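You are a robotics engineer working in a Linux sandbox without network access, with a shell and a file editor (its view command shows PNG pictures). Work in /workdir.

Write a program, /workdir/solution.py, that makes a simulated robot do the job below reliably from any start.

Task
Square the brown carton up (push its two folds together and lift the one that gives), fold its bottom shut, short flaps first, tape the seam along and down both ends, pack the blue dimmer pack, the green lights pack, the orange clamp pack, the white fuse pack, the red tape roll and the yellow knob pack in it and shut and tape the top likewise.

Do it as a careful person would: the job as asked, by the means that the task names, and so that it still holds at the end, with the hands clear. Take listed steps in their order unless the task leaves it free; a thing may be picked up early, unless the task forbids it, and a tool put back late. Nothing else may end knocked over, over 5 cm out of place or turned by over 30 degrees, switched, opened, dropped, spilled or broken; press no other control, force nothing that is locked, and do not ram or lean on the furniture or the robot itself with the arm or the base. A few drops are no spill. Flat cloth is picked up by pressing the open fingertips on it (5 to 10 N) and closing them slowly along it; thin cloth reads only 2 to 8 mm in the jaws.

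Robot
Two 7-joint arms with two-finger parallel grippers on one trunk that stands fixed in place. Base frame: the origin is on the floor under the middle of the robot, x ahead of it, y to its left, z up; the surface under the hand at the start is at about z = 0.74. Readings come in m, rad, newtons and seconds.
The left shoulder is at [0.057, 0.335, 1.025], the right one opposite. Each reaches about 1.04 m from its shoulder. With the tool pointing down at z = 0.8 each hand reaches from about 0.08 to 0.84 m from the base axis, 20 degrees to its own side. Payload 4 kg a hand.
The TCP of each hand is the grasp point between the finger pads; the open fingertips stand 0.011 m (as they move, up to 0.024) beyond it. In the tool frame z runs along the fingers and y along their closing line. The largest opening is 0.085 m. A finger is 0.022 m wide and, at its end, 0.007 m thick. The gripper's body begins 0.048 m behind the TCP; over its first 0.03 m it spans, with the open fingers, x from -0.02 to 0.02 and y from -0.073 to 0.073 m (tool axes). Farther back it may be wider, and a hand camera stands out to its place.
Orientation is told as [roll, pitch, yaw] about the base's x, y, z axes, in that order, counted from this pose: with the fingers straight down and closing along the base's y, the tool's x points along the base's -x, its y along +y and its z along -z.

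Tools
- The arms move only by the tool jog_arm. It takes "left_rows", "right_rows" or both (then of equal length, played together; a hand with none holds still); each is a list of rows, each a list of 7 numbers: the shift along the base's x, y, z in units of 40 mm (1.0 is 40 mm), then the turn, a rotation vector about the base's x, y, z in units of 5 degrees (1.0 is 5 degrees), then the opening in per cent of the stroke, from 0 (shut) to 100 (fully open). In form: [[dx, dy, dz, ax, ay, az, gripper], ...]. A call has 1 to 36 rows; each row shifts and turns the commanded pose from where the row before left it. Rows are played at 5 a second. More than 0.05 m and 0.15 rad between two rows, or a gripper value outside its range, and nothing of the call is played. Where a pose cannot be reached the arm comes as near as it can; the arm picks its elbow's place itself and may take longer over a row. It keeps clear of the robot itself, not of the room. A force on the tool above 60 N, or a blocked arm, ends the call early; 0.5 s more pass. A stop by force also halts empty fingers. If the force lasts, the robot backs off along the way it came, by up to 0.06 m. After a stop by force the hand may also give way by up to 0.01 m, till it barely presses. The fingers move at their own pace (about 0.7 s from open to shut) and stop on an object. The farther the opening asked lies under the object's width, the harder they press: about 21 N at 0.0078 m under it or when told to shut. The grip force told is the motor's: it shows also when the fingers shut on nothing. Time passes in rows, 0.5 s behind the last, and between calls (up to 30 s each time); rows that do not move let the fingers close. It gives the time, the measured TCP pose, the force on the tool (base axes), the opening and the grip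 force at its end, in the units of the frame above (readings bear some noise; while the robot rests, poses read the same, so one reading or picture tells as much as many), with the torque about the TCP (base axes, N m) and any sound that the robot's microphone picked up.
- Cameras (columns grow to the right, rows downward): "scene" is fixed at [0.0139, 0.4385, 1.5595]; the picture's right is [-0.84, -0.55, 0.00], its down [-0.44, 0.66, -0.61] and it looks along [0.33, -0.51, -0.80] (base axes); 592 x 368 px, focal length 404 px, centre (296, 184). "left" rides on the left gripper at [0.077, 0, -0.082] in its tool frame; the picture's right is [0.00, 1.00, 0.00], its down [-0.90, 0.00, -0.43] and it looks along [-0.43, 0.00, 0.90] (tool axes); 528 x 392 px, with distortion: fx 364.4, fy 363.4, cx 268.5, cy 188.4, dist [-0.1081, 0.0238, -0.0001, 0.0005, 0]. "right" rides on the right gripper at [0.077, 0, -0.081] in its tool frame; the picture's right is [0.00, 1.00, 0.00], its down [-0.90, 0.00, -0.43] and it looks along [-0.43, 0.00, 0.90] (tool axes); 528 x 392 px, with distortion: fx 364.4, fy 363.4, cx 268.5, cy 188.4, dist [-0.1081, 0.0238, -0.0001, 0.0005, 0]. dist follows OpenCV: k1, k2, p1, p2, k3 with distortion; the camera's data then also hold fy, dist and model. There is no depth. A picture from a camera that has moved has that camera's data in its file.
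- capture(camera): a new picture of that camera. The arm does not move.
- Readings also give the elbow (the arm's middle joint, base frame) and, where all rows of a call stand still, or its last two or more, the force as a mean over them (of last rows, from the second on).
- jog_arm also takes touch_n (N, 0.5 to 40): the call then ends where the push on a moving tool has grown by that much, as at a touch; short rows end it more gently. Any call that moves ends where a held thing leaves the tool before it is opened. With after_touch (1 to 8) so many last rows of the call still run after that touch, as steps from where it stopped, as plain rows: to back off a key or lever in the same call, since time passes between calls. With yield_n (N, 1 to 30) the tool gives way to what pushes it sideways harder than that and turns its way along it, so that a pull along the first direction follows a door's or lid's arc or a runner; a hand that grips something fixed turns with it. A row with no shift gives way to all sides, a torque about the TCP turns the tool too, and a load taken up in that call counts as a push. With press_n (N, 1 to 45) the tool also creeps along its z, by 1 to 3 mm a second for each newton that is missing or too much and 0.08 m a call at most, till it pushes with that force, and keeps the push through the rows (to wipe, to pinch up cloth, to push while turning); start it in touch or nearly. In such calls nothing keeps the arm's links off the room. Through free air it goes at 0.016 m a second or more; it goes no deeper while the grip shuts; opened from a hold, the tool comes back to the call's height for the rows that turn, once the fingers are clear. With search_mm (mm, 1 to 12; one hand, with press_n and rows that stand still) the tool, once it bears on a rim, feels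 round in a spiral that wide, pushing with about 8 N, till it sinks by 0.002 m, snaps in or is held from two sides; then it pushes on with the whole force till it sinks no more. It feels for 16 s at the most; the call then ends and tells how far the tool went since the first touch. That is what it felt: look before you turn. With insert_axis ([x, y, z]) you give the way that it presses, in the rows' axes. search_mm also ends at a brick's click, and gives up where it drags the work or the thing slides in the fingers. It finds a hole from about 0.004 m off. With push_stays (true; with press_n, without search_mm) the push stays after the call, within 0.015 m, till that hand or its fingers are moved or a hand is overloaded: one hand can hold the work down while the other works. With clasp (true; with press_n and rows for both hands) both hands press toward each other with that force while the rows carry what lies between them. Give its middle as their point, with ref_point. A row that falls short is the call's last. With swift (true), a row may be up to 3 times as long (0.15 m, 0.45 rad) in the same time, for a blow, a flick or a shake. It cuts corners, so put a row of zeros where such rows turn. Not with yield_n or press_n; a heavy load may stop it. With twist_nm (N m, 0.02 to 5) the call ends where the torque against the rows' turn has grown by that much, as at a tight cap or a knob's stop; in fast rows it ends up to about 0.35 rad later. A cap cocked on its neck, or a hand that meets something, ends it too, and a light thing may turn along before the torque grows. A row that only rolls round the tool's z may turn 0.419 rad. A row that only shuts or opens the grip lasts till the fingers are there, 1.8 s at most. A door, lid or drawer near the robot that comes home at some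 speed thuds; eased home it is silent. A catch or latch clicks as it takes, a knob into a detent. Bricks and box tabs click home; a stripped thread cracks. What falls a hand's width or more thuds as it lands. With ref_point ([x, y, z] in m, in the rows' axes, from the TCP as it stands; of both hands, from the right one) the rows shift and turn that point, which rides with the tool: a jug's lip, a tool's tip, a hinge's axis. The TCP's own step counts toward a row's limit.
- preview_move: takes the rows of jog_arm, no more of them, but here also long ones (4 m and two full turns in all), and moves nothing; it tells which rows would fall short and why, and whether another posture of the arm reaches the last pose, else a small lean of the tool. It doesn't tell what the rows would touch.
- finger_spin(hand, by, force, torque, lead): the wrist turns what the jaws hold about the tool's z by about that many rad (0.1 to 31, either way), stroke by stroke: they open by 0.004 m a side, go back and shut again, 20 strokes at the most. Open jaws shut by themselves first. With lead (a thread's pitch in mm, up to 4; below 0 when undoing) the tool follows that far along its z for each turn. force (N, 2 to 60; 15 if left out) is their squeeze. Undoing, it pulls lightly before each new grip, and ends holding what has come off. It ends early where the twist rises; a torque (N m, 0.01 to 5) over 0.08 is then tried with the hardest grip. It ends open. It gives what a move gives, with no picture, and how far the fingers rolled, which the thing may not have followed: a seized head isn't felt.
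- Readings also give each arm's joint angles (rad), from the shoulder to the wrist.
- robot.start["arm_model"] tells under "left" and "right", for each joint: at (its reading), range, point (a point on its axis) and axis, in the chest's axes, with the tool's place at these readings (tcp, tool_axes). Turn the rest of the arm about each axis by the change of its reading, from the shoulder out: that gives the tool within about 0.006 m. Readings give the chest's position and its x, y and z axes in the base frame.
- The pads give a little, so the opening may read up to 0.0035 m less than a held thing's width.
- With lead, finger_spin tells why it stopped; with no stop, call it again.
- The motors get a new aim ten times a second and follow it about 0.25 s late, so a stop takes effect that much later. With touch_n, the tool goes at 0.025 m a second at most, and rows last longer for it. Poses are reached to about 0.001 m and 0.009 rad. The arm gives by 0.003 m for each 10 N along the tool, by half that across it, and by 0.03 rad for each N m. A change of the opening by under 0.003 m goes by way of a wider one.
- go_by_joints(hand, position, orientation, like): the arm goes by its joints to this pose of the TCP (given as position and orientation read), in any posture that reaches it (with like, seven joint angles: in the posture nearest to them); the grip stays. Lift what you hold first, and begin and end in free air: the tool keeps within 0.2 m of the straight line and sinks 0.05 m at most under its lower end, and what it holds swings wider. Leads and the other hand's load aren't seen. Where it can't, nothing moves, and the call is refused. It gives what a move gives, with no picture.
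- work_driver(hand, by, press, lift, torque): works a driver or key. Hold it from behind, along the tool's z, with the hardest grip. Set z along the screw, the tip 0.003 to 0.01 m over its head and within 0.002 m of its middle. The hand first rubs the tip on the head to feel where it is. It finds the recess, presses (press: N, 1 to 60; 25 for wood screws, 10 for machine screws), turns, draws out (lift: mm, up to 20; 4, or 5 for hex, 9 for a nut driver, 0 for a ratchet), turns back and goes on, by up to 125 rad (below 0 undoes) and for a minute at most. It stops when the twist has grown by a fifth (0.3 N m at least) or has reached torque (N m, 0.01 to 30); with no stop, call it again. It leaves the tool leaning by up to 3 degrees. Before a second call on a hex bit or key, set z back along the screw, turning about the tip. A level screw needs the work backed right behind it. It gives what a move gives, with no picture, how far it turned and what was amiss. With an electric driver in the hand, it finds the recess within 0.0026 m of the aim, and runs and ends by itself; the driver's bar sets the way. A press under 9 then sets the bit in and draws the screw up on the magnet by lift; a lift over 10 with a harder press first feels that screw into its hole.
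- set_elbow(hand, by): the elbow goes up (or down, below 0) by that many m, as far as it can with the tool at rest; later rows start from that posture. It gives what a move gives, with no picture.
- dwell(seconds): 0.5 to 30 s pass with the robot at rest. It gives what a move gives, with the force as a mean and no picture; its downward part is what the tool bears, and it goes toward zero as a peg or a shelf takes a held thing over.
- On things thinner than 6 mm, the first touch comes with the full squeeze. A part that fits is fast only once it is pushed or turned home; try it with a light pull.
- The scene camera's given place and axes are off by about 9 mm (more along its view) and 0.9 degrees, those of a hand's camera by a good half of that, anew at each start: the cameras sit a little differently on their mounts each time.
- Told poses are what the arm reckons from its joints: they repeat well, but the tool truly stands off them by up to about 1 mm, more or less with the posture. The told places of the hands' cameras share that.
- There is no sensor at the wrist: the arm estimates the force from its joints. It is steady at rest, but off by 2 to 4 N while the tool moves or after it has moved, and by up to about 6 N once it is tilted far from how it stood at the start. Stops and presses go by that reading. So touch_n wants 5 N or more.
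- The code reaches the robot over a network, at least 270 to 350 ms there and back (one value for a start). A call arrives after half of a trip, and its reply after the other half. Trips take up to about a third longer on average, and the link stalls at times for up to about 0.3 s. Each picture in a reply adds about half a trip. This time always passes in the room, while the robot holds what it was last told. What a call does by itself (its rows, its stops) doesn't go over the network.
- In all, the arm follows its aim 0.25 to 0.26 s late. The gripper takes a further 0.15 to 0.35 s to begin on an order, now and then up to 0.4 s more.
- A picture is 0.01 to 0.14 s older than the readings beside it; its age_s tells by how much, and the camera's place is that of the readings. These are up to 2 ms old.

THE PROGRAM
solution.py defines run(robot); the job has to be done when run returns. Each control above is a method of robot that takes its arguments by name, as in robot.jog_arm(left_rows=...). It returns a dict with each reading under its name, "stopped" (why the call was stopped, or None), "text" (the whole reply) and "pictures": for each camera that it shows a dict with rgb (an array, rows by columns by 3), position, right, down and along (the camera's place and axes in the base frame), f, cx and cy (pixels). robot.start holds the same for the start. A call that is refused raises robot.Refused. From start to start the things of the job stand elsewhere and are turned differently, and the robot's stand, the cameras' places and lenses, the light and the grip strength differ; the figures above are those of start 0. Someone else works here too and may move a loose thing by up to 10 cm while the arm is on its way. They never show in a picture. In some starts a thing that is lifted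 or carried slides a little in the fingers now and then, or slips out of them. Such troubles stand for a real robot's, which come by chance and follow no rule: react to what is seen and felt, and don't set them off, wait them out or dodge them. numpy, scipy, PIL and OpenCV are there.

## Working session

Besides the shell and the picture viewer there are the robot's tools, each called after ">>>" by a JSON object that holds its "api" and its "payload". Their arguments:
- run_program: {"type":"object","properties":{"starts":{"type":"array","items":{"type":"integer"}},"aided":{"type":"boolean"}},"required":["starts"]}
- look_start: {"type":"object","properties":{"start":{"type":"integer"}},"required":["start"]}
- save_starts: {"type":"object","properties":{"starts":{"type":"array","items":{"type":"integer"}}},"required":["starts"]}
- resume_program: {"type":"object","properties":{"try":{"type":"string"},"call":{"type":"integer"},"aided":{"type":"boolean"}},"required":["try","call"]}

Start 0 reads:
t: 0.0
left_position: [0.4136, 0.2001, 1.082]
left_orientation: [0.002, 0.002, 0.004]
left_ft_force: [0.0, 0.0, 0.0]
left_wrist_torque: [0.0, 0.0, 0.0]
left_width: 0.0851
left_grasp_force: 0.1
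left_joint angles: [-0.571, 0.485, -1.433, 1.539, 0.48, 1.538, 2.276]
left_elbow: [0.214, 0.4421, 1.4]
right_position: [0.502, -0.2083, 1.0457]
right_orientation: [0.002, 0.0, -0.002]
right_ft_force: [0.0, 0.0, 0.0]
right_wrist_torque: [0.0, 0.0, 0.0]
right_width: 0.0851
right_grasp_force: 0.1
right_joint angles: [-0.288, 0.513, -0.92, 1.384, 0.405, 1.438, 2.52]
right_elbow: [0.252, -0.3951, 1.3941]
chest position: [0.0001, 0.0001, 1.0248]
chest axes: [[1.0, 0.0004, 0.0], [-0.0004, 1.0, 0.0], [0.0, 0.0, 1.0]]
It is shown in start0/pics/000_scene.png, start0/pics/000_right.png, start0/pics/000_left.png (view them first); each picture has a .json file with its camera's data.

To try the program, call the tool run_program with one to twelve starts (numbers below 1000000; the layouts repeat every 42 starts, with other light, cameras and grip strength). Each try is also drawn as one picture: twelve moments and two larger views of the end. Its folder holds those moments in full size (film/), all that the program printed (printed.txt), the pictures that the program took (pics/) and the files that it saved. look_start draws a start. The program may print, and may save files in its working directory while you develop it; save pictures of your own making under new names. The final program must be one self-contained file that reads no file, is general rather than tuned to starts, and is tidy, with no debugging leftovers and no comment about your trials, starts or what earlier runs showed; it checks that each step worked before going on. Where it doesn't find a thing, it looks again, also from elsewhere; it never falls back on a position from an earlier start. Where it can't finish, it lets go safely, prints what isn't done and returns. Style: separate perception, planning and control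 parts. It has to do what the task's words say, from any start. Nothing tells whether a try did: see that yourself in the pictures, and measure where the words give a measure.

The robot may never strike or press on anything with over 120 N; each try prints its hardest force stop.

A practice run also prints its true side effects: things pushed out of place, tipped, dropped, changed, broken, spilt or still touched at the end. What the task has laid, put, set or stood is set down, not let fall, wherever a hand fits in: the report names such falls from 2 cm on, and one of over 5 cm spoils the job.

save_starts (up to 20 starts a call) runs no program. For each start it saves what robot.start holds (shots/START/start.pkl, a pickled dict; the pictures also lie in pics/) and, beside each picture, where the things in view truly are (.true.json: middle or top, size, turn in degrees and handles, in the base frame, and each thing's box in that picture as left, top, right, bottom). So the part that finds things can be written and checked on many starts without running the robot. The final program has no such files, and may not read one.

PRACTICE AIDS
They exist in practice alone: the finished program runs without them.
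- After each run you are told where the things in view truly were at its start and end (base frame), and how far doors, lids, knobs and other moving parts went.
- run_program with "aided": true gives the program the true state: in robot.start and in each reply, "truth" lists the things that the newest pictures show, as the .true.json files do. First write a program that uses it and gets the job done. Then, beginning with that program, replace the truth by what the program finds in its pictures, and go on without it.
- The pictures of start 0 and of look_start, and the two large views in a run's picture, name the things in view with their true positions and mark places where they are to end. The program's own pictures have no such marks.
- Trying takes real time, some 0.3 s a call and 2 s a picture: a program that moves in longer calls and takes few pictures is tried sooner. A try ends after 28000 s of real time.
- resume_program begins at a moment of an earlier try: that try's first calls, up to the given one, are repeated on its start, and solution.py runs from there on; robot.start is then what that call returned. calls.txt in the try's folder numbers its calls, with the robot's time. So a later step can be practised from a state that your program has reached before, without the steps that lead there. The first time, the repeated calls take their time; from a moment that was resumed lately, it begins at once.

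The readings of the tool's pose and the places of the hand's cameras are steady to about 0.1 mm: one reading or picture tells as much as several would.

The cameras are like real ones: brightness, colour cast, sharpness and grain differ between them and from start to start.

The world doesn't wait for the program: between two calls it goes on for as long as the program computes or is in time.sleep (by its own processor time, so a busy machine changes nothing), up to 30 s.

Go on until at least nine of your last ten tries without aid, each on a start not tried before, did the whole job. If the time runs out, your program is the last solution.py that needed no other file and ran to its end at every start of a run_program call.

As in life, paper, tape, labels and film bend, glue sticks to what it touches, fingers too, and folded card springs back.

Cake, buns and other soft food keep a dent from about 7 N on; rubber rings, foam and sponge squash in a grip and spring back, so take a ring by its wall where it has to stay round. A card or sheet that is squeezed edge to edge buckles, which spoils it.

```bash
cd /workdir; ls -laR . | head -50; cat start0/pics/*.json; nproc; free -g; python3 -V; pip list 2>/dev/null
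```

```text
.:
total 16
drwxr-xr-x  4 agent agent 4096 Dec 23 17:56 .
drwxr-xr-x 22 root  root  4096 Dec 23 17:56 ..
drwxr-xr-x  2 agent agent 4096 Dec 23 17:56 pics
drwxr-xr-x  3 agent agent 4096 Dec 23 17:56 start0

./pics:
total 8
drwxr-xr-x 2 agent agent 4096 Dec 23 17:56 .
drwxr-xr-x 4 agent agent 4096 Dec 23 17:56 ..

./start0:
total 12
drwxr-xr-x 3 agent agent 4096 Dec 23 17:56 .
drwxr-xr-x 4 agent agent 4096 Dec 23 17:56 ..
drwxr-xr-x 2 agent agent 4096 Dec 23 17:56 pics

./start0/pics:
total 892
drwxr-xr-x 2 agent agent   4096 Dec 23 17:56 .
drwxr-xr-x 3 agent agent   4096 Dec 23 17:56 ..
-rw-r--r-- 1 agent agent    272 Jan  1  1970 000_left.json
-rw-r--r-- 1 agent agent 281919 Jan  1  1970 000_left.png
-rw-r--r-- 1 agent agent    277 Jan  1  1970 000_right.json
-rw-r--r-- 1 agent agent 245777 Jan  1  1970 000_right.png
-rw-r--r-- 1 agent agent    196 Jan  1  1970 000_scene.json
-rw-r--r-- 1 agent agent 359671 Jan  1  1970 000_scene.png
{"position": [0.3366, 0.2, 1.1636], "right": [-0.0007, 1.0, -0.0001], "down": [0.9032, 0.0008, 0.4293], "along": [0.4293, 0.0002, -0.9032], "f": 364.4, "cx": 268.5, "cy": 188.4, "fy": 363.4, "dist": [-0.1081, 0.0238, -0.0001, 0.0005, 0], "model": "radial", "age_s": 0.123}{"position": [0.4256, -0.2078, 1.1275], "right": [0.0033, 1.0, -0.0001], "down": [0.9018, -0.0029, 0.4322], "along": [0.4322, -0.0015, -0.9018], "f": 364.4, "cx": 268.5, "cy": 188.4, "fy": 363.4, "dist": [-0.1081, 0.0238, -0.0001, 0.0005, 0], "model": "radial", "age_s": 0.123}{"position": [0.0139, 0.4385, 1.5595], "right": [-0.8351, -0.55, 0.0], "down": [-0.4375, 0.6643, -0.606], "along": [0.3333, -0.5061, -0.7954], "f": 403.9, "cx": 296.0, "cy": 184.0, "age_s": 0.117}2
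               total        used        free      shared  buff/cache   available
Mem:               3           0           3           0           0           3
Swap:              0           0           0
Python 3.13.15
```

View /workdir/start0/pics/000_scene.png

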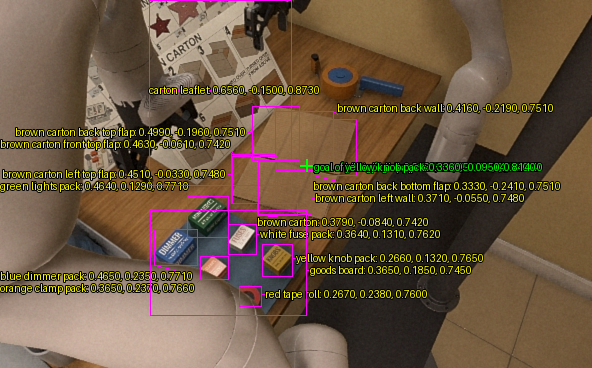

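View /workdir/start0/pics/000_left.png

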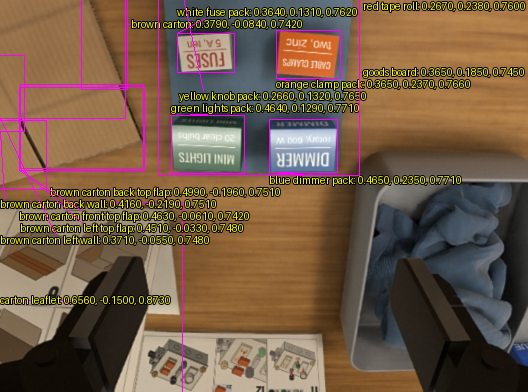

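View /workdir/start0/pics/000_right.png

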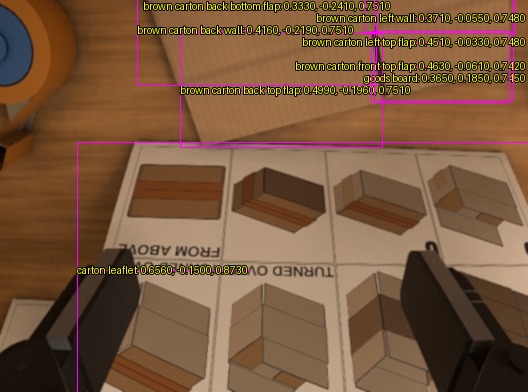

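>>> {"api": "save_starts", "payload": {"starts": [0,1,2,3,4,5,6,7,8,9,10,11,12,13,14,15,16,17,18,19]}}

```text
shots/0: start.pkl, pics/000_scene.true.json, pics/000_right.true.json, pics/000_left.true.json
shots/1: start.pkl, pics/000_scene.true.json, pics/000_right.true.json, pics/000_left.true.json
shots/2: start.pkl, pics/000_scene.true.json, pics/000_right.true.json, pics/000_left.true.json
shots/3: start.pkl, pics/000_scene.true.json, pics/000_right.true.json, pics/000_left.true.json
shots/4: start.pkl, pics/000_scene.true.json, pics/000_right.true.json, pics/000_left.true.json
shots/5: start.pkl, pics/000_scene.true.json, pics/000_right.true.json, pics/000_left.true.json
shots/6: start.pkl, pics/000_scene.true.json, pics/000_right.true.json, pics/000_left.true.json
shots/7: start.pkl, pics/000_scene.true.json, pics/000_right.true.json, pics/000_left.true.json
shots/8: start.pkl, pics/000_scene.true.json, pics/000_right.true.json, pics/000_left.true.json
shots/9: start.pkl, pics/000_scene.true.json, pics/000_right.true.json, pics/000_left.true.json
shots/10: start.pkl, pics/000_scene.true.json, pics/000_right.true.json, pics/000_left.true.json
shots/11: start.pkl, pics/000_scene.true.json, pics/000_right.true.json, pics/000_left.true.json
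shots/12: start.pkl, pics/000_scene.true.json, pics/000_right.true.json, pics/000_left.true.json
shots/13: start.pkl, pics/000_scene.true.json, pics/000_right.true.json, pics/000_left.true.json
shots/14: start.pkl, pics/000_scene.true.json, pics/000_right.true.json, pics/000_left.true.json
shots/15: start.pkl, pics/000_scene.true.json, pics/000_right.true.json, pics/000_left.true.json
shots/16: start.pkl, pics/000_scene.true.json, pics/000_right.true.json, pics/000_left.true.json
shots/17: start.pkl, pics/000_scene.true.json, pics/000_right.true.json, pics/000_left.true.json
shots/18: start.pkl, pics/000_scene.true.json, pics/000_right.true.json, pics/000_left.true.json
shots/19: start.pkl, pics/000_scene.true.json, pics/000_right.true.json, pics/000_left.true.json
```

>>> {"api": "look_start", "payload": {"start": 1}}

```text
t: 0.0
left_position: [0.4533, 0.0766, 1.0246]
left_orientation: [0.0, 0.0, 0.0]
left_ft_force: [0.0, 0.0, 0.0]
left_wrist_torque: [0.0, 0.0, 0.0]
left_width: 0.0852
left_grasp_force: 0.1
left_joint angles: [0.264, 0.443, -0.475, 1.412, 0.202, 1.335, 2.395]
left_elbow: [0.233, 0.2889, 1.4059]
right_position: [0.4714, -0.2711, 1.0165]
right_orientation: [0.002, -0.002, 0.0]
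right_ft_force: [0.0, 0.0, 0.0]
right_wrist_torque: [0.0, 0.0, 0.0]
right_width: 0.0852
right_grasp_force: 0.1
right_joint angles: [-0.672, 0.684, -1.431, 1.593, 0.679, 1.464, 2.337]
right_elbow: [0.2581, -0.501, 1.3551]
chest position: [0.0001, 0.0002, 1.0248]
chest axes: [[1.0, 0.0004, 0.0], [-0.0004, 1.0, 0.0], [0.0, 0.0, 1.0]]
pictures: runs/002_start1/pics/000_scene.png, runs/002_start1/pics/000_right.png, runs/002_start1/pics/000_left.png
```

```bash
cd /workdir; ls -R shots/0 runs; cat shots/0/pics/000_scene.true.json; echo; python3 -c "
import pickle
d=pickle.load(open('shots/0/start.pkl','rb'))
for k,v in d.items():
    if k=='pictures':
        for c,p in v.items(): print(c,{a:(b.shape if hasattr(b,'shape') else b) for a,b in p.items()})
    else: print(k,repr(v))
"; python3 -c "import numpy,scipy,cv2,PIL;print(numpy.__version__,scipy.__version__,cv2.__version__,PIL.__version__)"; python3 -c "import mujoco"; python3 -c "import matplotlib"; which gcc g++
```

```text
runs:
002_start1

runs/002_start1:
pics

runs/002_start1/pics:
000_left.json
000_left.png
000_right.json
000_right.png
000_scene.json
000_scene.png

shots/0:
pics
start.pkl

shots/0/pics:
000_left.json
000_left.png
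000_left.true.json
000_right.json
000_right.png
000_right.true.json
000_scene.json
000_scene.png
000_scene.true.json
{"time_s": 0.0, "things": [{"name": "brown carton", "centre": [0.379, -0.084, 0.742], "size": [0.2, 0.101, 0.004], "yaw": -75.0, "tilt": 0, "foot_top_z": [0.74, 0.744], "box": [257, 203, 297, 215]}, {"name": "blue dimmer pack", "centre": [0.465, 0.235, 0.771], "size": [0.072, 0.05, 0.04], "yaw": -89.0, "tilt": 0, "foot_top_z": [0.751, 0.791], "box": [154, 229, 197, 265]}, {"name": "brown carton inside", "top": [0.336, -0.095, 0.814], "size": [0.188, 0.128], "yaw": -75.0}, {"name": "green lights pack", "centre": [0.464, 0.129, 0.771], "size": [0.076, 0.052, 0.04], "yaw": -93.0, "tilt": 0, "foot_top_z": [0.751, 0.791], "box": [187, 196, 228, 237]}, {"name": "orange clamp pack", "centre": [0.365, 0.237, 0.766], "size": [0.06, 0.042, 0.03], "yaw": -94.0, "tilt": 0, "foot_top_z": [0.751, 0.781], "box": [200, 256, 228, 279]}, {"name": "white fuse pack", "centre": [0.364, 0.131, 0.762], "size": [0.054, 0.036, 0.022], "yaw": -87.0, "tilt": 0, "foot_top_z": [0.751, 0.773], "box": [228, 224, 256, 254]}, {"name": "red tape roll", "centre": [0.267, 0.238, 0.76], "size": [0.054, 0.054, 0.019], "yaw": -91.0, "tilt": 0, "foot_top_z": [0.751, 0.77], "box": [239, 286, 261, 306]}, {"name": "yellow knob pack", "centre": [0.266, 0.132, 0.765], "size": [0.046, 0.046, 0.028], "yaw": -95.0, "tilt": 0, "foot_top_z": [0.751, 0.779], "box": [262, 244, 292, 276]}, {"name": "carton leaflet", "centre": [0.656, -0.15, 0.873], "size": [0.42, 0.193, 0.265], "yaw": -91.0, "tilt": 0, "foot_top_z": [0.74, 1.005], "box": [149, 0, 291, 185]}, {"name": "brown carton back top flap", "centre": [0.499, -0.196, 0.751], "handles": [[0.526, -0.189, 0.751]], "moves": "turns", "axis": [-0.26, 0.97, 0.0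], "pivot": [0.465, -0.206, 0.751], "now": -0.1, "shut_open": [90.0, 0.0], "box": [252, 106, 299, 160]}, {"name": "brown carton back wall", "centre": [0.416, -0.219, 0.751], "moves": "turns", "axis": [-0.97, -0.26, 0.0], "pivot": [0.442, -0.315, 0.749], "now": 178.0, "shut_open": [90.0, 0.0], "box": [275, 111, 333, 170]}, {"name": "goods board", "centre": [0.365, 0.185, 0.745], "size": [0.2, 0.29, 0.011], "yaw": -91.0, "tilt": 0, "foot_top_z": [0.74, 0.751], "box": [150, 210, 306, 315]}, {"name": "brown carton front top flap", "centre": [0.463, -0.061, 0.742], "handles": [[0.489, -0.054, 0.742]], "moves": "turns", "axis": [0.26, -0.97, 0.0], "pivot": [0.428, -0.07, 0.742], "now": 0.0, "shut_open": [90.0, 0.0], "box": [231, 154, 275, 203]}, {"name": "brown carton back bottom flap", "centre": [0.333, -0.241, 0.751], "handles": [[0.315, -0.28, 0.751]], "moves": "turns", "axis": [0.26, -0.97, 0.0], "pivot": [0.367, -0.232, 0.751], "now": 0.0, "shut_open": [90.0, 0.0], "box": [313, 119, 356, 175]}, {"name": "brown carton left top flap", "centre": [0.451, -0.033, 0.748], "handles": [[0.477, -0.026, 0.748]], "moves": "turns", "axis": [-0.26, 0.96, -0.03], "pivot": [0.417, -0.042, 0.748], "now": 0.0, "shut_open": [90.0, 0.0], "box": [232, 156, 277, 203]}, {"name": "brown carton left wall", "centre": [0.371, -0.055, 0.748], "moves": "turns", "axis": [-0.97, -0.26, 0.0], "pivot": [0.39, -0.122, 0.749], "now": 2.0, "shut_open": [90.0, 0.0], "box": [258, 161, 311, 214]}]}
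stopped None
text 't: 0.0\nleft_position: [0.4136, 0.2001, 1.082]\nleft_orientation: [0.002, 0.002, 0.004]\nleft_ft_force: [0.0, 0.0, 0.0]\nleft_wrist_torque: [0.0, 0.0, 0.0]\nleft_width: 0.0851\nleft_grasp_force: 0.1\nleft_joint angles: [-0.571, 0.485, -1.433, 1.539, 0.48, 1.538, 2.276]\nleft_elbow: [0.214, 0.4421, 1.4]\nright_position: [0.502, -0.2083, 1.0457]\nright_orientation: [0.002, 0.0, -0.002]\nright_ft_force: [0.0, 0.0, 0.0]\nright_wrist_torque: [0.0, 0.0, 0.0]\nright_width: 0.0851\nright_grasp_force: 0.1\nright_joint angles: [-0.288, 0.513, -0.92, 1.384, 0.405, 1.438, 2.52]\nright_elbow: [0.252, -0.3951, 1.3941]\nchest position: [0.0001, 0.0001, 1.0248]\nchest axes: [[1.0, 0.0004, 0.0], [-0.0004, 1.0, 0.0], [0.0, 0.0, 1.0]]'
t 0.0
left_position [0.4136, 0.2001, 1.082]
left_orientation [0.002, 0.002, 0.004]
left_ft_force [0.0, 0.0, 0.0]
left_wrist_torque [0.0, 0.0, 0.0]
left_width 0.0851
left_grasp_force 0.1
left_joint angles [-0.571, 0.485, -1.433, 1.539, 0.48, 1.538, 2.276]
left_elbow [0.214, 0.4421, 1.4]
right_position [0.502, -0.2083, 1.0457]
right_orientation [0.002, 0.0, -0.002]
right_ft_force [0.0, 0.0, 0.0]
right_wrist_torque [0.0, 0.0, 0.0]
right_width 0.0851
right_grasp_force 0.1
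right_joint angles [-0.288, 0.513, -0.92, 1.384, 0.405, 1.438, 2.52]
right_elbow [0.252, -0.3951, 1.3941]
chest position [0.0001, 0.0001, 1.0248]
chest axes [[1.0, 0.0004, 0.0], [-0.0004, 1.0, 0.0], [0.0, 0.0, 1.0]]
scene {'position': (3,), 'right': (3,), 'down': (3,), 'along': (3,), 'f': 403.9, 'cx': 296.0, 'cy': 184.0, 'age_s': 0.117, 'rgb': (368, 592, 3)}
right {'position': (3,), 'right': (3,), 'down': (3,), 'along': (3,), 'f': 364.4, 'cx': 268.5, 'cy': 188.4, 'fy': 363.4, 'dist': (5,), 'model': 'radial', 'age_s': 0.123, 'rgb': (392, 528, 3)}
left {'position': (3,), 'right': (3,), 'down': (3,), 'along': (3,), 'f': 364.4, 'cx': 268.5, 'cy': 188.4, 'fy': 363.4, 'dist': (5,), 'model': 'radial', 'age_s': 0.123, 'rgb': (392, 528, 3)}
arm_model {'left': {'at': [-0.57107, 0.4852, -1.43239, 1.53903, 0.47927, 1.53711, 2.27678], 'range': [[-3.05433, 3.05433], [-2.19911, 2.19911], [-3.05433, 3.05433], [0.03491, 2.53073], [-3.05433, 3.05433], [-2.04204, 2.04204], [-3.05433, 3.05433]], 'point': [[0.06, 0.33, -0.1284], [0.0571, 0.3345, 0.0], [0.1362, 0.3929, 0.1861], [0.2145, 0.4422, 0.3752], [0.3458, 0.2802, 0.3705], [0.4145, 0.1997, 0.3667], [0.414, 0.1998, 0.1992]], 'axis': [[0.0, 0.0, -1.0], [-0.5405, 0.8413, 0.0], [0.3923, 0.2521, 0.8846], [0.6625, 0.5897, -0.4619], [0.6502, -0.7589, -0.0363], [0.7594, 0.6506, -0.0012], [-0.0025, 0.0012, -1.0]], 'slides': [False, False, False, False, False, False, False], 'tcp': [0.4136, 0.2, 0.0572], 'tool_axes': [[-1.0, -0.0024, 0.0025], [-0.0024, 1.0, 0.0012], [-0.0025, 0.0012, -1.0]]}, 'right': {'at': [-0.28833, 0.51278, -0.91926, 1.38422, 0.40404, 1.43833, 2.52078], 'range': [[-3.05433, 3.05433], [-2.19911, 2.19911], [-3.05433, 3.05433], [0.03491, 2.53073], [-3.05433, 3.05433], [-2.04204, 2.04204], [-3.05433, 3.05433]], 'point': [[0.06, -0.33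, -0.1284], [0.0585, -0.3352, 0.0], [0.1556, -0.3706, 0.1833], [0.2514, -0.395, 0.3691], [0.4166, -0.2701, 0.3444], [0.502, -0.209, 0.3305], [0.502, -0.2086, 0.1631]], 'axis': [[0.0, 0.0, 1.0], [0.2843, 0.9587, 0.0], [-0.4704, 0.1395, -0.8714], [-0.4919, 0.7784, 0.3902], [-0.8072, -0.5756, 0.1307], [-0.5805, 0.8142, 0.0004], [-0.0008, -0.0011, 1.0]], 'slides': [False, False, False, False, False, False, False], 'tcp': [0.5021, -0.2085, 0.021], 'tool_axes': [[-1.0, 0.0015, -0.0008], [0.0015, 1.0, 0.0011], [0.0008, 0.0011, -1.0]]}}
2.3.5 1.16.1 4.12.0 12.3.0Traceback (most recent call last):
  File "<string>", line 1, in <module>
    import matplotlib
ModuleNotFoundError: No module named 'matplotlib'
which: no gcc in (/usr/local/sbin:/usr/local/bin:/usr/sbin:/usr/bin:/sbin:/bin)
which: no g++ in (/usr/local/sbin:/usr/local/bin:/usr/sbin:/usr/bin:/sbin:/bin)
```

View /workdir/shots/0/pics/000_scene.png

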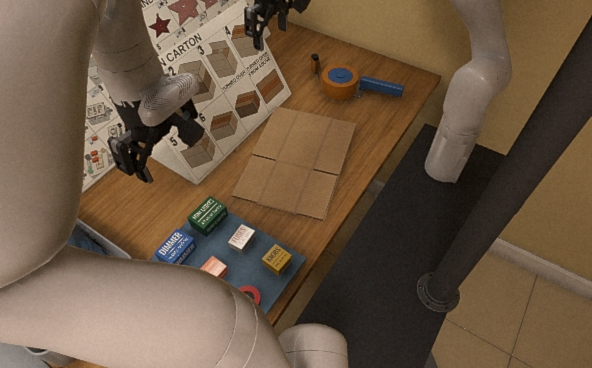

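```bash
cd /workdir; mkdir -p tmp; python3 -c "import mujoco; print(mujoco.__version__)"; python3 -c "
import cv2,numpy as np
im=cv2.imread('shots/0/pics/000_scene.png')
cv2.imwrite('tmp/a.png',cv2.resize(im[0:320,130:450],None,fx=4,fy=4,interpolation=cv2.INTER_CUBIC))
ims=[cv2.imread(f'shots/{i}/pics/000_scene.png') for i in range(20)]
print([i.shape for i in ims])
ims=[cv2.resize(i,(592,368)) for i in ims]
cv2.imwrite('tmp/b.png',np.vstack([np.hstack(ims[r*3:r*3+3]) for r in range(3)]))
cv2.imwrite('tmp/c.png',np.vstack([np.hstack(ims[9+r*3:9+r*3+3]) for r in range(3)]))
"
```

```text
3.10.0
[(368, 592, 3), (368, 592, 3), (368, 592, 3), (368, 592, 3), (368, 592, 3), (368, 592, 3), (368, 592, 3), (368, 592, 3), (368, 592, 3), (368, 592, 3), (368, 592, 3), (368, 592, 3), (368, 592, 3), (368, 592, 3), (368, 592, 3), (368, 592, 3), (368, 592, 3), (368, 592, 3), (368, 592, 3), (368, 592, 3)]
```

View /workdir/tmp/a.png

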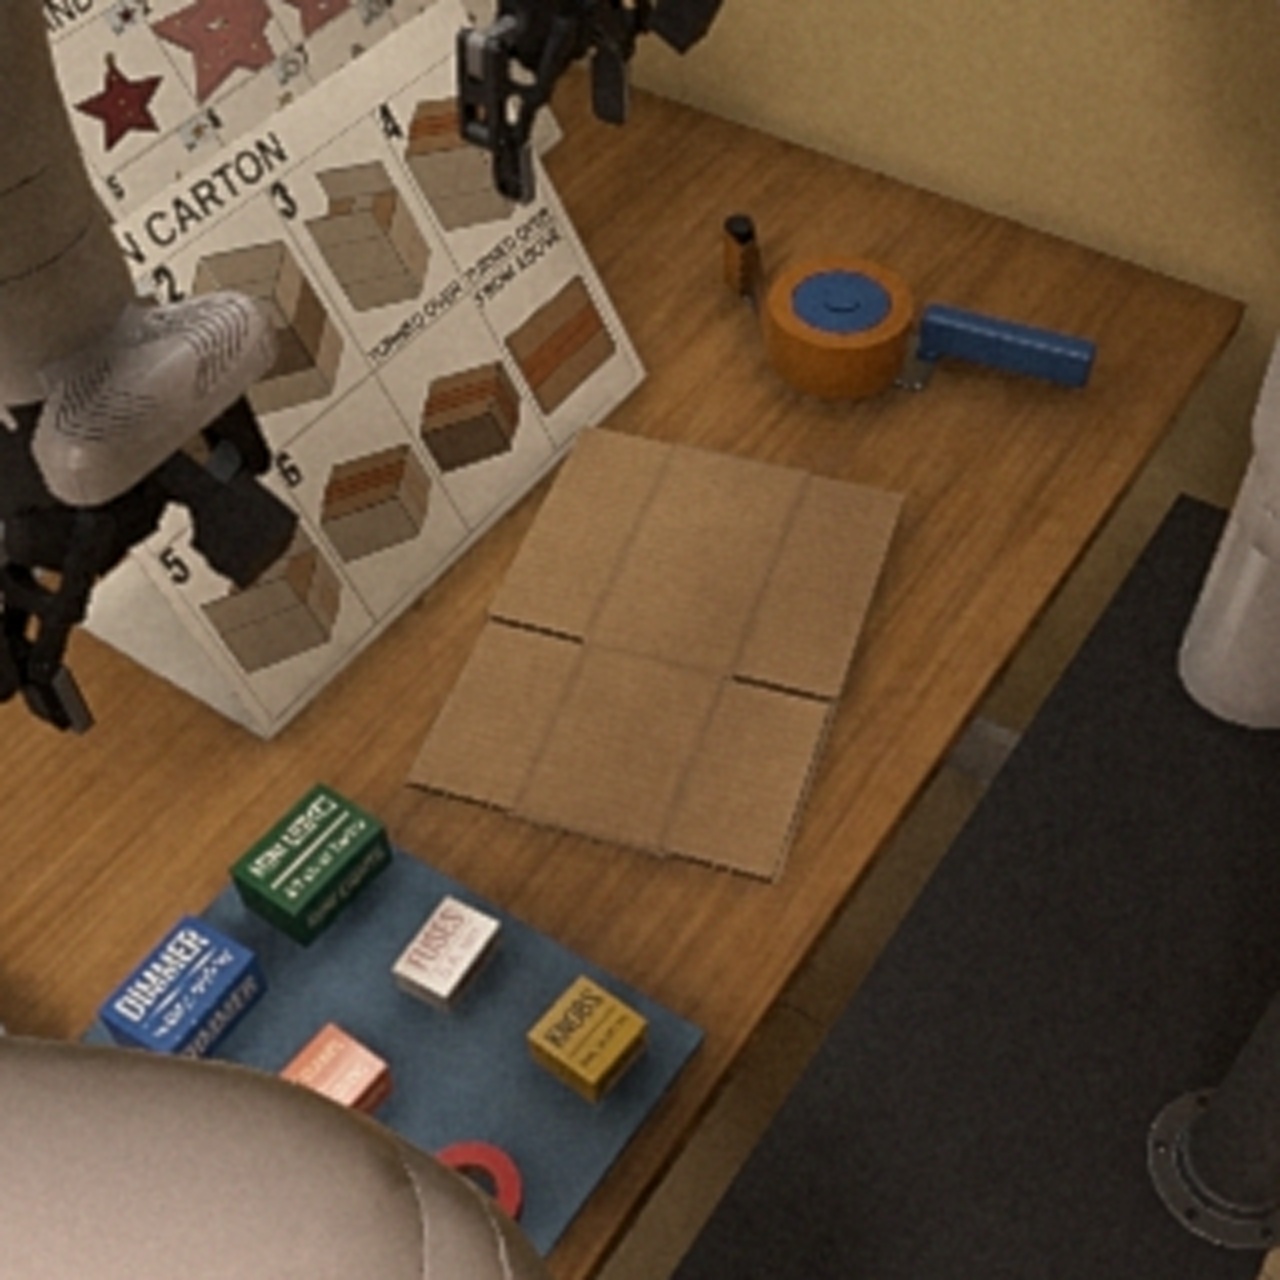

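View /workdir/tmp/b.png

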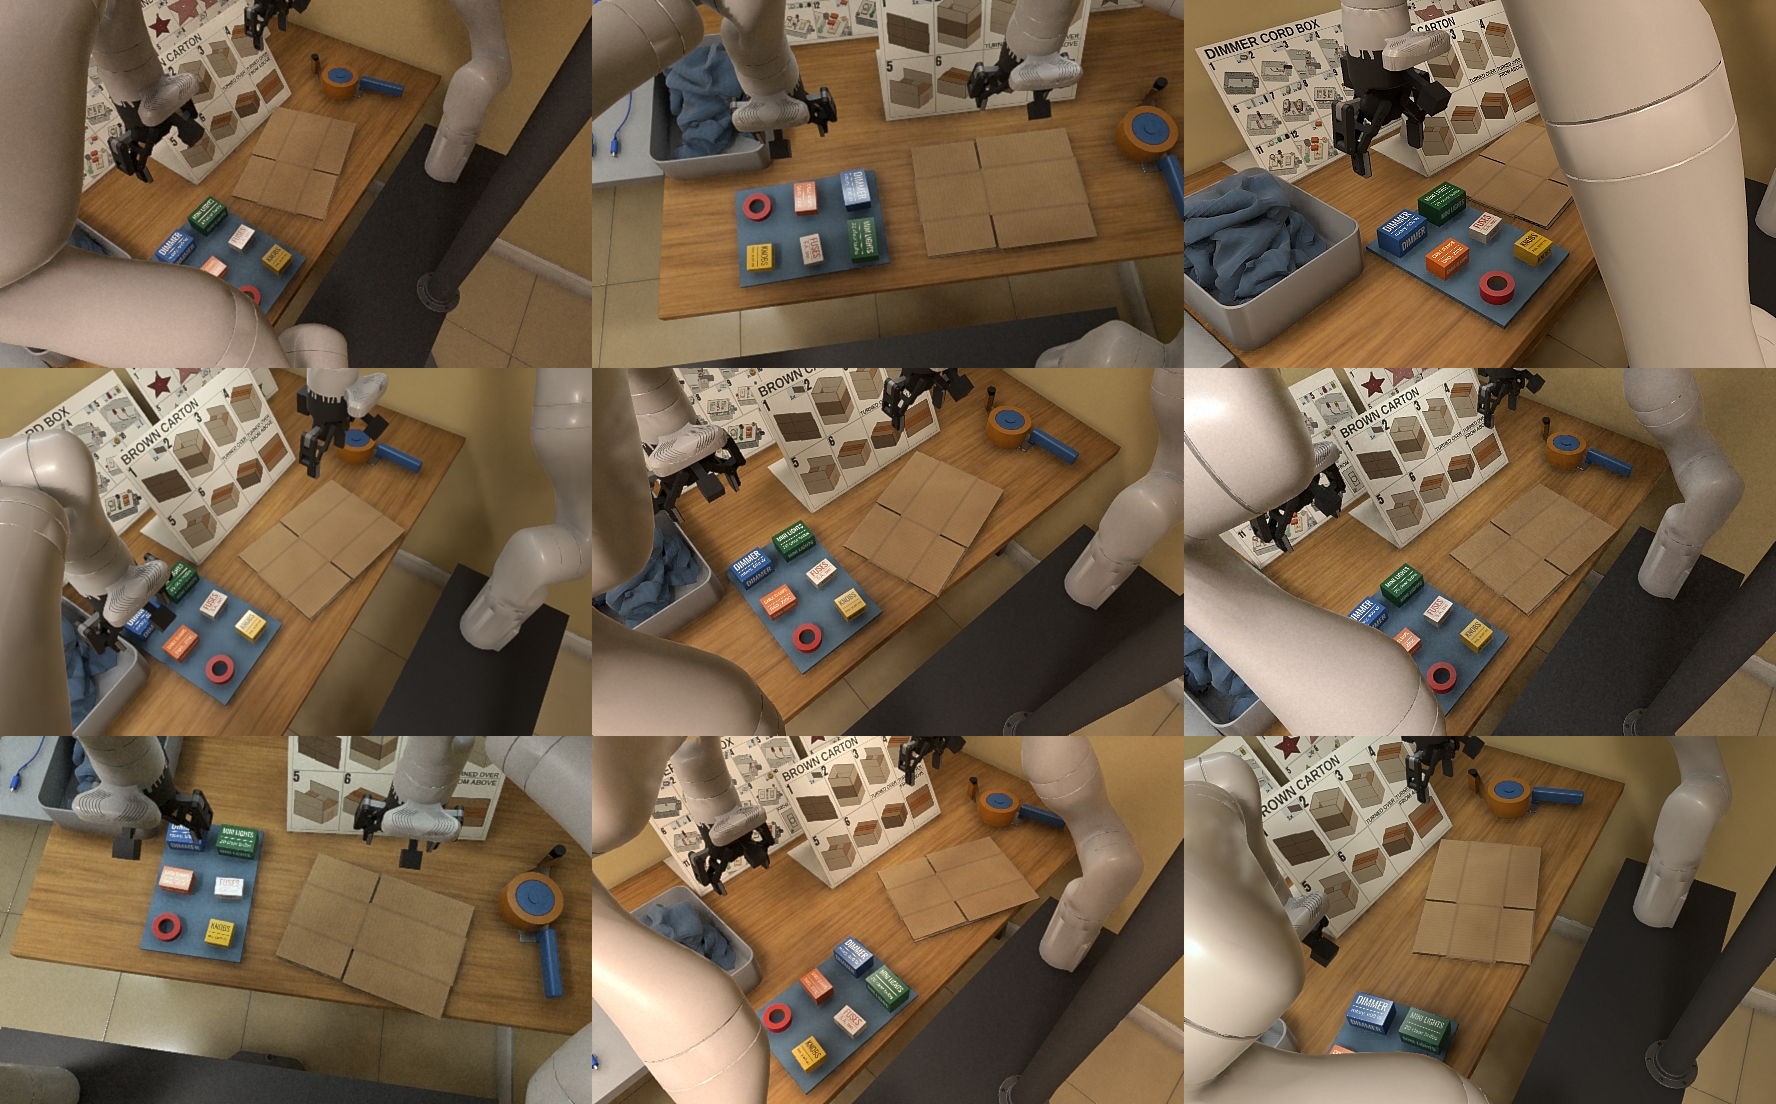

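View /workdir/tmp/c.png

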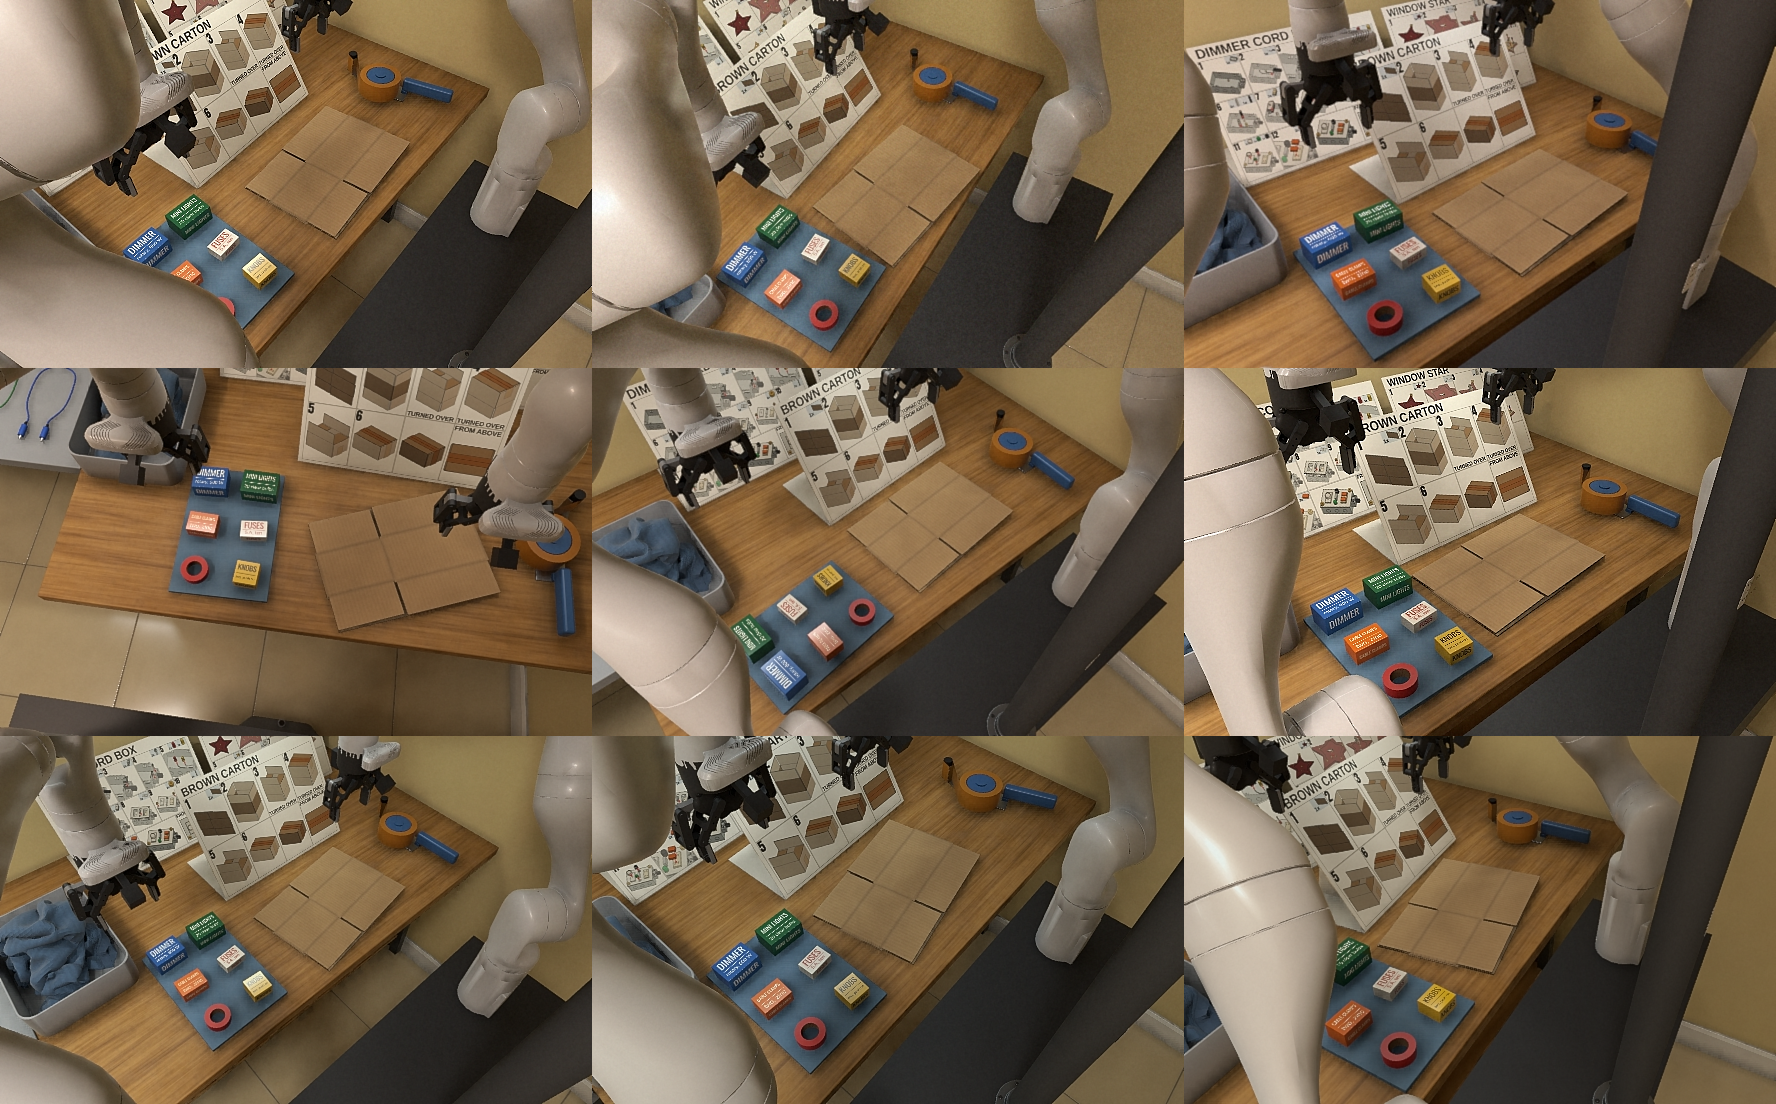

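>>> {"api": "save_starts", "payload": {"starts": [20,21,22,23,24,25,26,27,28,29,30,31,32,33,34,35,36,37,38,39]}}

```text
shots/20: start.pkl, pics/000_scene.true.json, pics/000_right.true.json, pics/000_left.true.json
shots/21: start.pkl, pics/000_scene.true.json, pics/000_right.true.json, pics/000_left.true.json
shots/22: start.pkl, pics/000_scene.true.json, pics/000_right.true.json, pics/000_left.true.json
shots/23: start.pkl, pics/000_scene.true.json, pics/000_right.true.json, pics/000_left.true.json
shots/24: start.pkl, pics/000_scene.true.json, pics/000_right.true.json, pics/000_left.true.json
shots/25: start.pkl, pics/000_scene.true.json, pics/000_right.true.json, pics/000_left.true.json
shots/26: start.pkl, pics/000_scene.true.json, pics/000_right.true.json, pics/000_left.true.json
shots/27: start.pkl, pics/000_scene.true.json, pics/000_right.true.json, pics/000_left.true.json
shots/28: start.pkl, pics/000_scene.true.json, pics/000_right.true.json, pics/000_left.true.json
shots/29: start.pkl, pics/000_scene.true.json, pics/000_right.true.json, pics/000_left.true.json
shots/30: start.pkl, pics/000_scene.true.json, pics/000_right.true.json, pics/000_left.true.json
shots/31: start.pkl, pics/000_scene.true.json, pics/000_right.true.json, pics/000_left.true.json
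shots/32: start.pkl, pics/000_scene.true.json, pics/000_right.true.json, pics/000_left.true.json
shots/33: start.pkl, pics/000_scene.true.json, pics/000_right.true.json, pics/000_left.true.json
shots/34: start.pkl, pics/000_scene.true.json, pics/000_right.true.json, pics/000_left.true.json
shots/35: start.pkl, pics/000_scene.true.json, pics/000_right.true.json, pics/000_left.true.json
shots/36: start.pkl, pics/000_scene.true.json, pics/000_right.true.json, pics/000_left.true.json
shots/37: start.pkl, pics/000_scene.true.json, pics/000_right.true.json, pics/000_left.true.json
shots/38: start.pkl, pics/000_scene.true.json, pics/000_right.true.json, pics/000_left.true.json
shots/39: start.pkl, pics/000_scene.true.json, pics/000_right.true.json, pics/000_left.true.json
```

>>> {"api": "save_starts", "payload": {"starts": [40,41,42,43]}}

```text
shots/40: start.pkl, pics/000_scene.true.json, pics/000_right.true.json, pics/000_left.true.json
shots/41: start.pkl, pics/000_scene.true.json, pics/000_right.true.json, pics/000_left.true.json
shots/42: start.pkl, pics/000_scene.true.json, pics/000_right.true.json, pics/000_left.true.json
shots/43: start.pkl, pics/000_scene.true.json, pics/000_right.true.json, pics/000_left.true.json
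```

```bash
cd /workdir; cat > tmp/tab.py <<'E'
import json,glob,pickle
names=set()
for i in range(44):
    th={}
    for c in ['scene','left','right']:
        for t in json.load(open(f'shots/{i}/pics/000_{c}.true.json'))['things']:
            th[t['name']]=t
    names|=set(th)
    def f(n):
        t=th.get(n)
        if not t: return '-'
        return f"{t.get('centre',t.get('top'))} {t.get('yaw')}"
    d=pickle.load(open(f'shots/{i}/start.pkl','rb'))
    print(i,f('brown carton'),th.get('brown carton',{}).get('size'),'|',f('goods board'),'|',f('carton leaflet'),'|',[ (n,f(n)) for n in th if 'gun' in n or 'disp' in n])
print(names)
E
python3 tmp/tab.py
```

```text
0 [0.379, -0.084, 0.742] -75.0 [0.2, 0.101, 0.004] | [0.365, 0.185, 0.745] -91.0 | [0.656, -0.15, 0.873] -91.0 | []
1 [0.42, -0.225, 0.742] -90.0 [0.2, 0.101, 0.004] | [0.393, 0.095, 0.745] -178.0 | [0.71, -0.295, 0.873] -90.0 | []
2 [0.528, -0.142, 0.742] -86.0 [0.2, 0.101, 0.004] | [0.478, 0.086, 0.745] -89.0 | [0.77, -0.262, 0.873] -94.0 | []
3 [0.474, -0.268, 0.742] -102.0 [0.2, 0.101, 0.004] | [0.565, -0.005, 0.745] -89.0 | - | []
4 [0.392, -0.125, 0.742] -72.0 [0.2, 0.101, 0.004] | [0.44, 0.14, 0.745] -90.0 | - | []
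5 [0.35, -0.188, 0.742] -97.0 [0.2, 0.101, 0.004] | [0.39, 0.09, 0.745] -90.0 | [0.669, -0.265, 0.873] -93.0 | [('blue tape gun', '[0.414, -0.593, 0.769] -1.0')]
6 [0.462, -0.147, 0.742] -104.0 [0.2, 0.101, 0.004] | - | [0.758, -0.208, 0.873] -85.0 | []
7 - None | [0.325, 0.112, 0.745] 177.0 | [0.667, -0.32, 0.873] -91.0 | []
8 [0.39, -0.131, 0.742] -71.0 [0.2, 0.101, 0.004] | [0.389, 0.255, 0.745] -172.0 | [0.705, -0.178, 0.873] -96.0 | []
9 [0.411, -0.164, 0.742] -86.0 [0.2, 0.101, 0.004] | [0.44, 0.14, 0.745] -90.0 | [0.708, -0.195, 0.873] -87.0 | []
10 [0.357, -0.136, 0.742] -97.0 [0.2, 0.101, 0.004] | [0.402, 0.089, 0.745] -89.0 | [0.654, -0.248, 0.873] -89.0 | []
11 [0.364, -0.23, 0.742] -85.0 [0.2, 0.101, 0.004] | [0.39, 0.04, 0.745] -90.0 | [0.65, -0.291, 0.873] -86.0 | []
12 [0.507, -0.161, 0.742] -68.0 [0.2, 0.101, 0.004] | [0.541, 0.136, 0.745] -89.0 | - | []
13 [0.394, -0.144, 0.742] -85.0 [0.2, 0.101, 0.004] | [0.336, 0.177, 0.745] 6.0 | [0.656, -0.214, 0.873] -84.0 | []
14 [0.405, -0.139, 0.742] -86.0 [0.2, 0.101, 0.004] | [0.39, 0.09, 0.745] -90.0 | [0.66, -0.245, 0.873] -90.0 | [('blue tape gun', '[0.41, -0.575, 0.769] 0.0')]
15 [0.456, -0.199, 0.742] -81.0 [0.2, 0.101, 0.004] | [0.483, 0.089, 0.745] -89.0 | - | []
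16 [0.389, -0.166, 0.742] -79.0 [0.2, 0.101, 0.004] | - | [0.666, -0.246, 0.873] -88.0 | []
17 [0.373, -0.216, 0.742] -79.0 [0.2, 0.101, 0.004] | - | [0.64, -0.315, 0.873] -83.0 | []
18 [0.411, -0.148, 0.742] -72.0 [0.2, 0.101, 0.004] | [0.44, 0.14, 0.745] -90.0 | [0.707, -0.17, 0.873] -93.0 | [('blue tape gun', '[0.452, -0.552, 0.769] -13.0')]
19 [0.37, -0.125, 0.742] -90.0 [0.2, 0.101, 0.004] | [0.39, 0.14, 0.745] -90.0 | [0.66, -0.195, 0.873] -90.0 | []
20 [0.47, -0.225, 0.742] -90.0 [0.2, 0.101, 0.004] | [0.49, 0.04, 0.745] -90.0 | - | []
21 [0.37, -0.157, 0.742] -94.0 [0.2, 0.101, 0.004] | [0.384, 0.085, 0.745] -91.0 | [0.653, -0.268, 0.873] -91.0 | []
22 - None | [0.39, -0.01, 0.745] -90.0 | - | [('blue tape gun', '[0.409, -0.671, 0.769] -14.0')]
23 [0.399, -0.15, 0.742] -89.0 [0.2, 0.101, 0.004] | [0.43, 0.138, 0.745] -88.0 | - | []
24 [0.352, -0.249, 0.742] -90.0 [0.2, 0.101, 0.004] | [0.418, 0.037, 0.745] -91.0 | [0.666, -0.314, 0.873] -88.0 | [('blue tape gun', '[0.41, -0.628, 0.769] 3.0')]
25 [0.355, -0.199, 0.742] -89.0 [0.2, 0.101, 0.004] | [0.357, 0.152, 0.745] 2.0 | [0.653, -0.189, 0.873] -87.0 | []
26 [0.479, -0.07, 0.742] -69.0 [0.2, 0.101, 0.004] | [0.49, 0.19, 0.745] -90.0 | - | []
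27 - None | [0.385, 0.146, 0.745] -1.0 | [0.695, -0.309, 0.873] -91.0 | []
28 [0.395, -0.293, 0.742] -78.0 [0.2, 0.101, 0.004] | [0.394, 0.044, 0.745] -96.0 | - | [('blue tape gun', '[0.387, -0.601, 0.769] 0.0')]
29 [0.453, -0.179, 0.742] -105.0 [0.2, 0.101, 0.004] | [0.486, 0.094, 0.745] -90.0 | - | []
30 [0.418, -0.084, 0.742] -90.0 [0.2, 0.101, 0.004] | - | [0.66, -0.195, 0.873] -90.0 | []
31 [0.341, -0.068, 0.742] -100.0 [0.2, 0.101, 0.004] | [0.379, 0.19, 0.745] -91.0 | [0.654, -0.159, 0.873] -93.0 | []
32 - None | [0.39, 0.09, 0.745] -90.0 | [0.671, -0.252, 0.873] -91.0 | []
33 [0.469, -0.225, 0.742] -76.0 [0.2, 0.101, 0.004] | [0.449, 0.064, 0.745] -5.0 | - | []
34 [0.427, -0.201, 0.742] -108.0 [0.2, 0.101, 0.004] | - | [0.696, -0.271, 0.873] -98.0 | []
35 [0.685, -0.155, 0.742] -103.0 [0.2, 0.101, 0.004] | [0.687, 0.085, 0.745] -90.0 | - | []
36 [0.431, -0.108, 0.742] -100.0 [0.2, 0.101, 0.004] | [0.44, 0.14, 0.745] -90.0 | [0.719, -0.21, 0.873] -89.0 | []
37 [0.473, -0.278, 0.742] -91.0 [0.2, 0.101, 0.004] | [0.44, -0.01, 0.745] -90.0 | [0.71, -0.345, 0.873] -90.0 | []
38 [0.373, -0.246, 0.742] -106.0 [0.2, 0.101, 0.004] | [0.391, -0.013, 0.745] -91.0 | [0.653, -0.363, 0.873] -88.0 | []
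39 [0.379, -0.224, 0.742] -83.0 [0.2, 0.101, 0.004] | - | [0.658, -0.268, 0.873] -88.0 | [('blue tape gun', '[0.408, -0.617, 0.769] 9.0')]
40 [0.42, -0.125, 0.742] -90.0 [0.2, 0.101, 0.004] | [0.44, 0.14, 0.745] -90.0 | - | []
41 [0.42, -0.125, 0.742] -90.0 [0.2, 0.101, 0.004] | [0.44, 0.14, 0.745] -90.0 | - | []
42 [0.379, -0.084, 0.742] -75.0 [0.2, 0.101, 0.004] | [0.365, 0.185, 0.745] -91.0 | [0.656, -0.151, 0.873] -91.0 | []
43 [0.42, -0.225, 0.742] -90.0 [0.2, 0.101, 0.004] | - | [0.71, -0.295, 0.873] -90.0 | []
{'grey laundry basket', 'carton leaflet', 'blue dimmer pack', 'brown carton right top flap', 'brown carton left top flap', 'brown carton front bottom flap', 'brown carton', 'brown carton back top flap', 'brown carton right bottom flap', 'goods board', 'green lights pack', 'brown carton back wall', 'brown carton right wall', 'yellow knob pack', 'white fuse pack', 'brown carton inside', 'orange clamp pack', 'red tape roll', 'brown carton left wall', 'brown carton back bottom flap', 'blue t-shirt', 'blue tape gun', 'brown carton left bottom flap', 'brown carton front top flap'}
```

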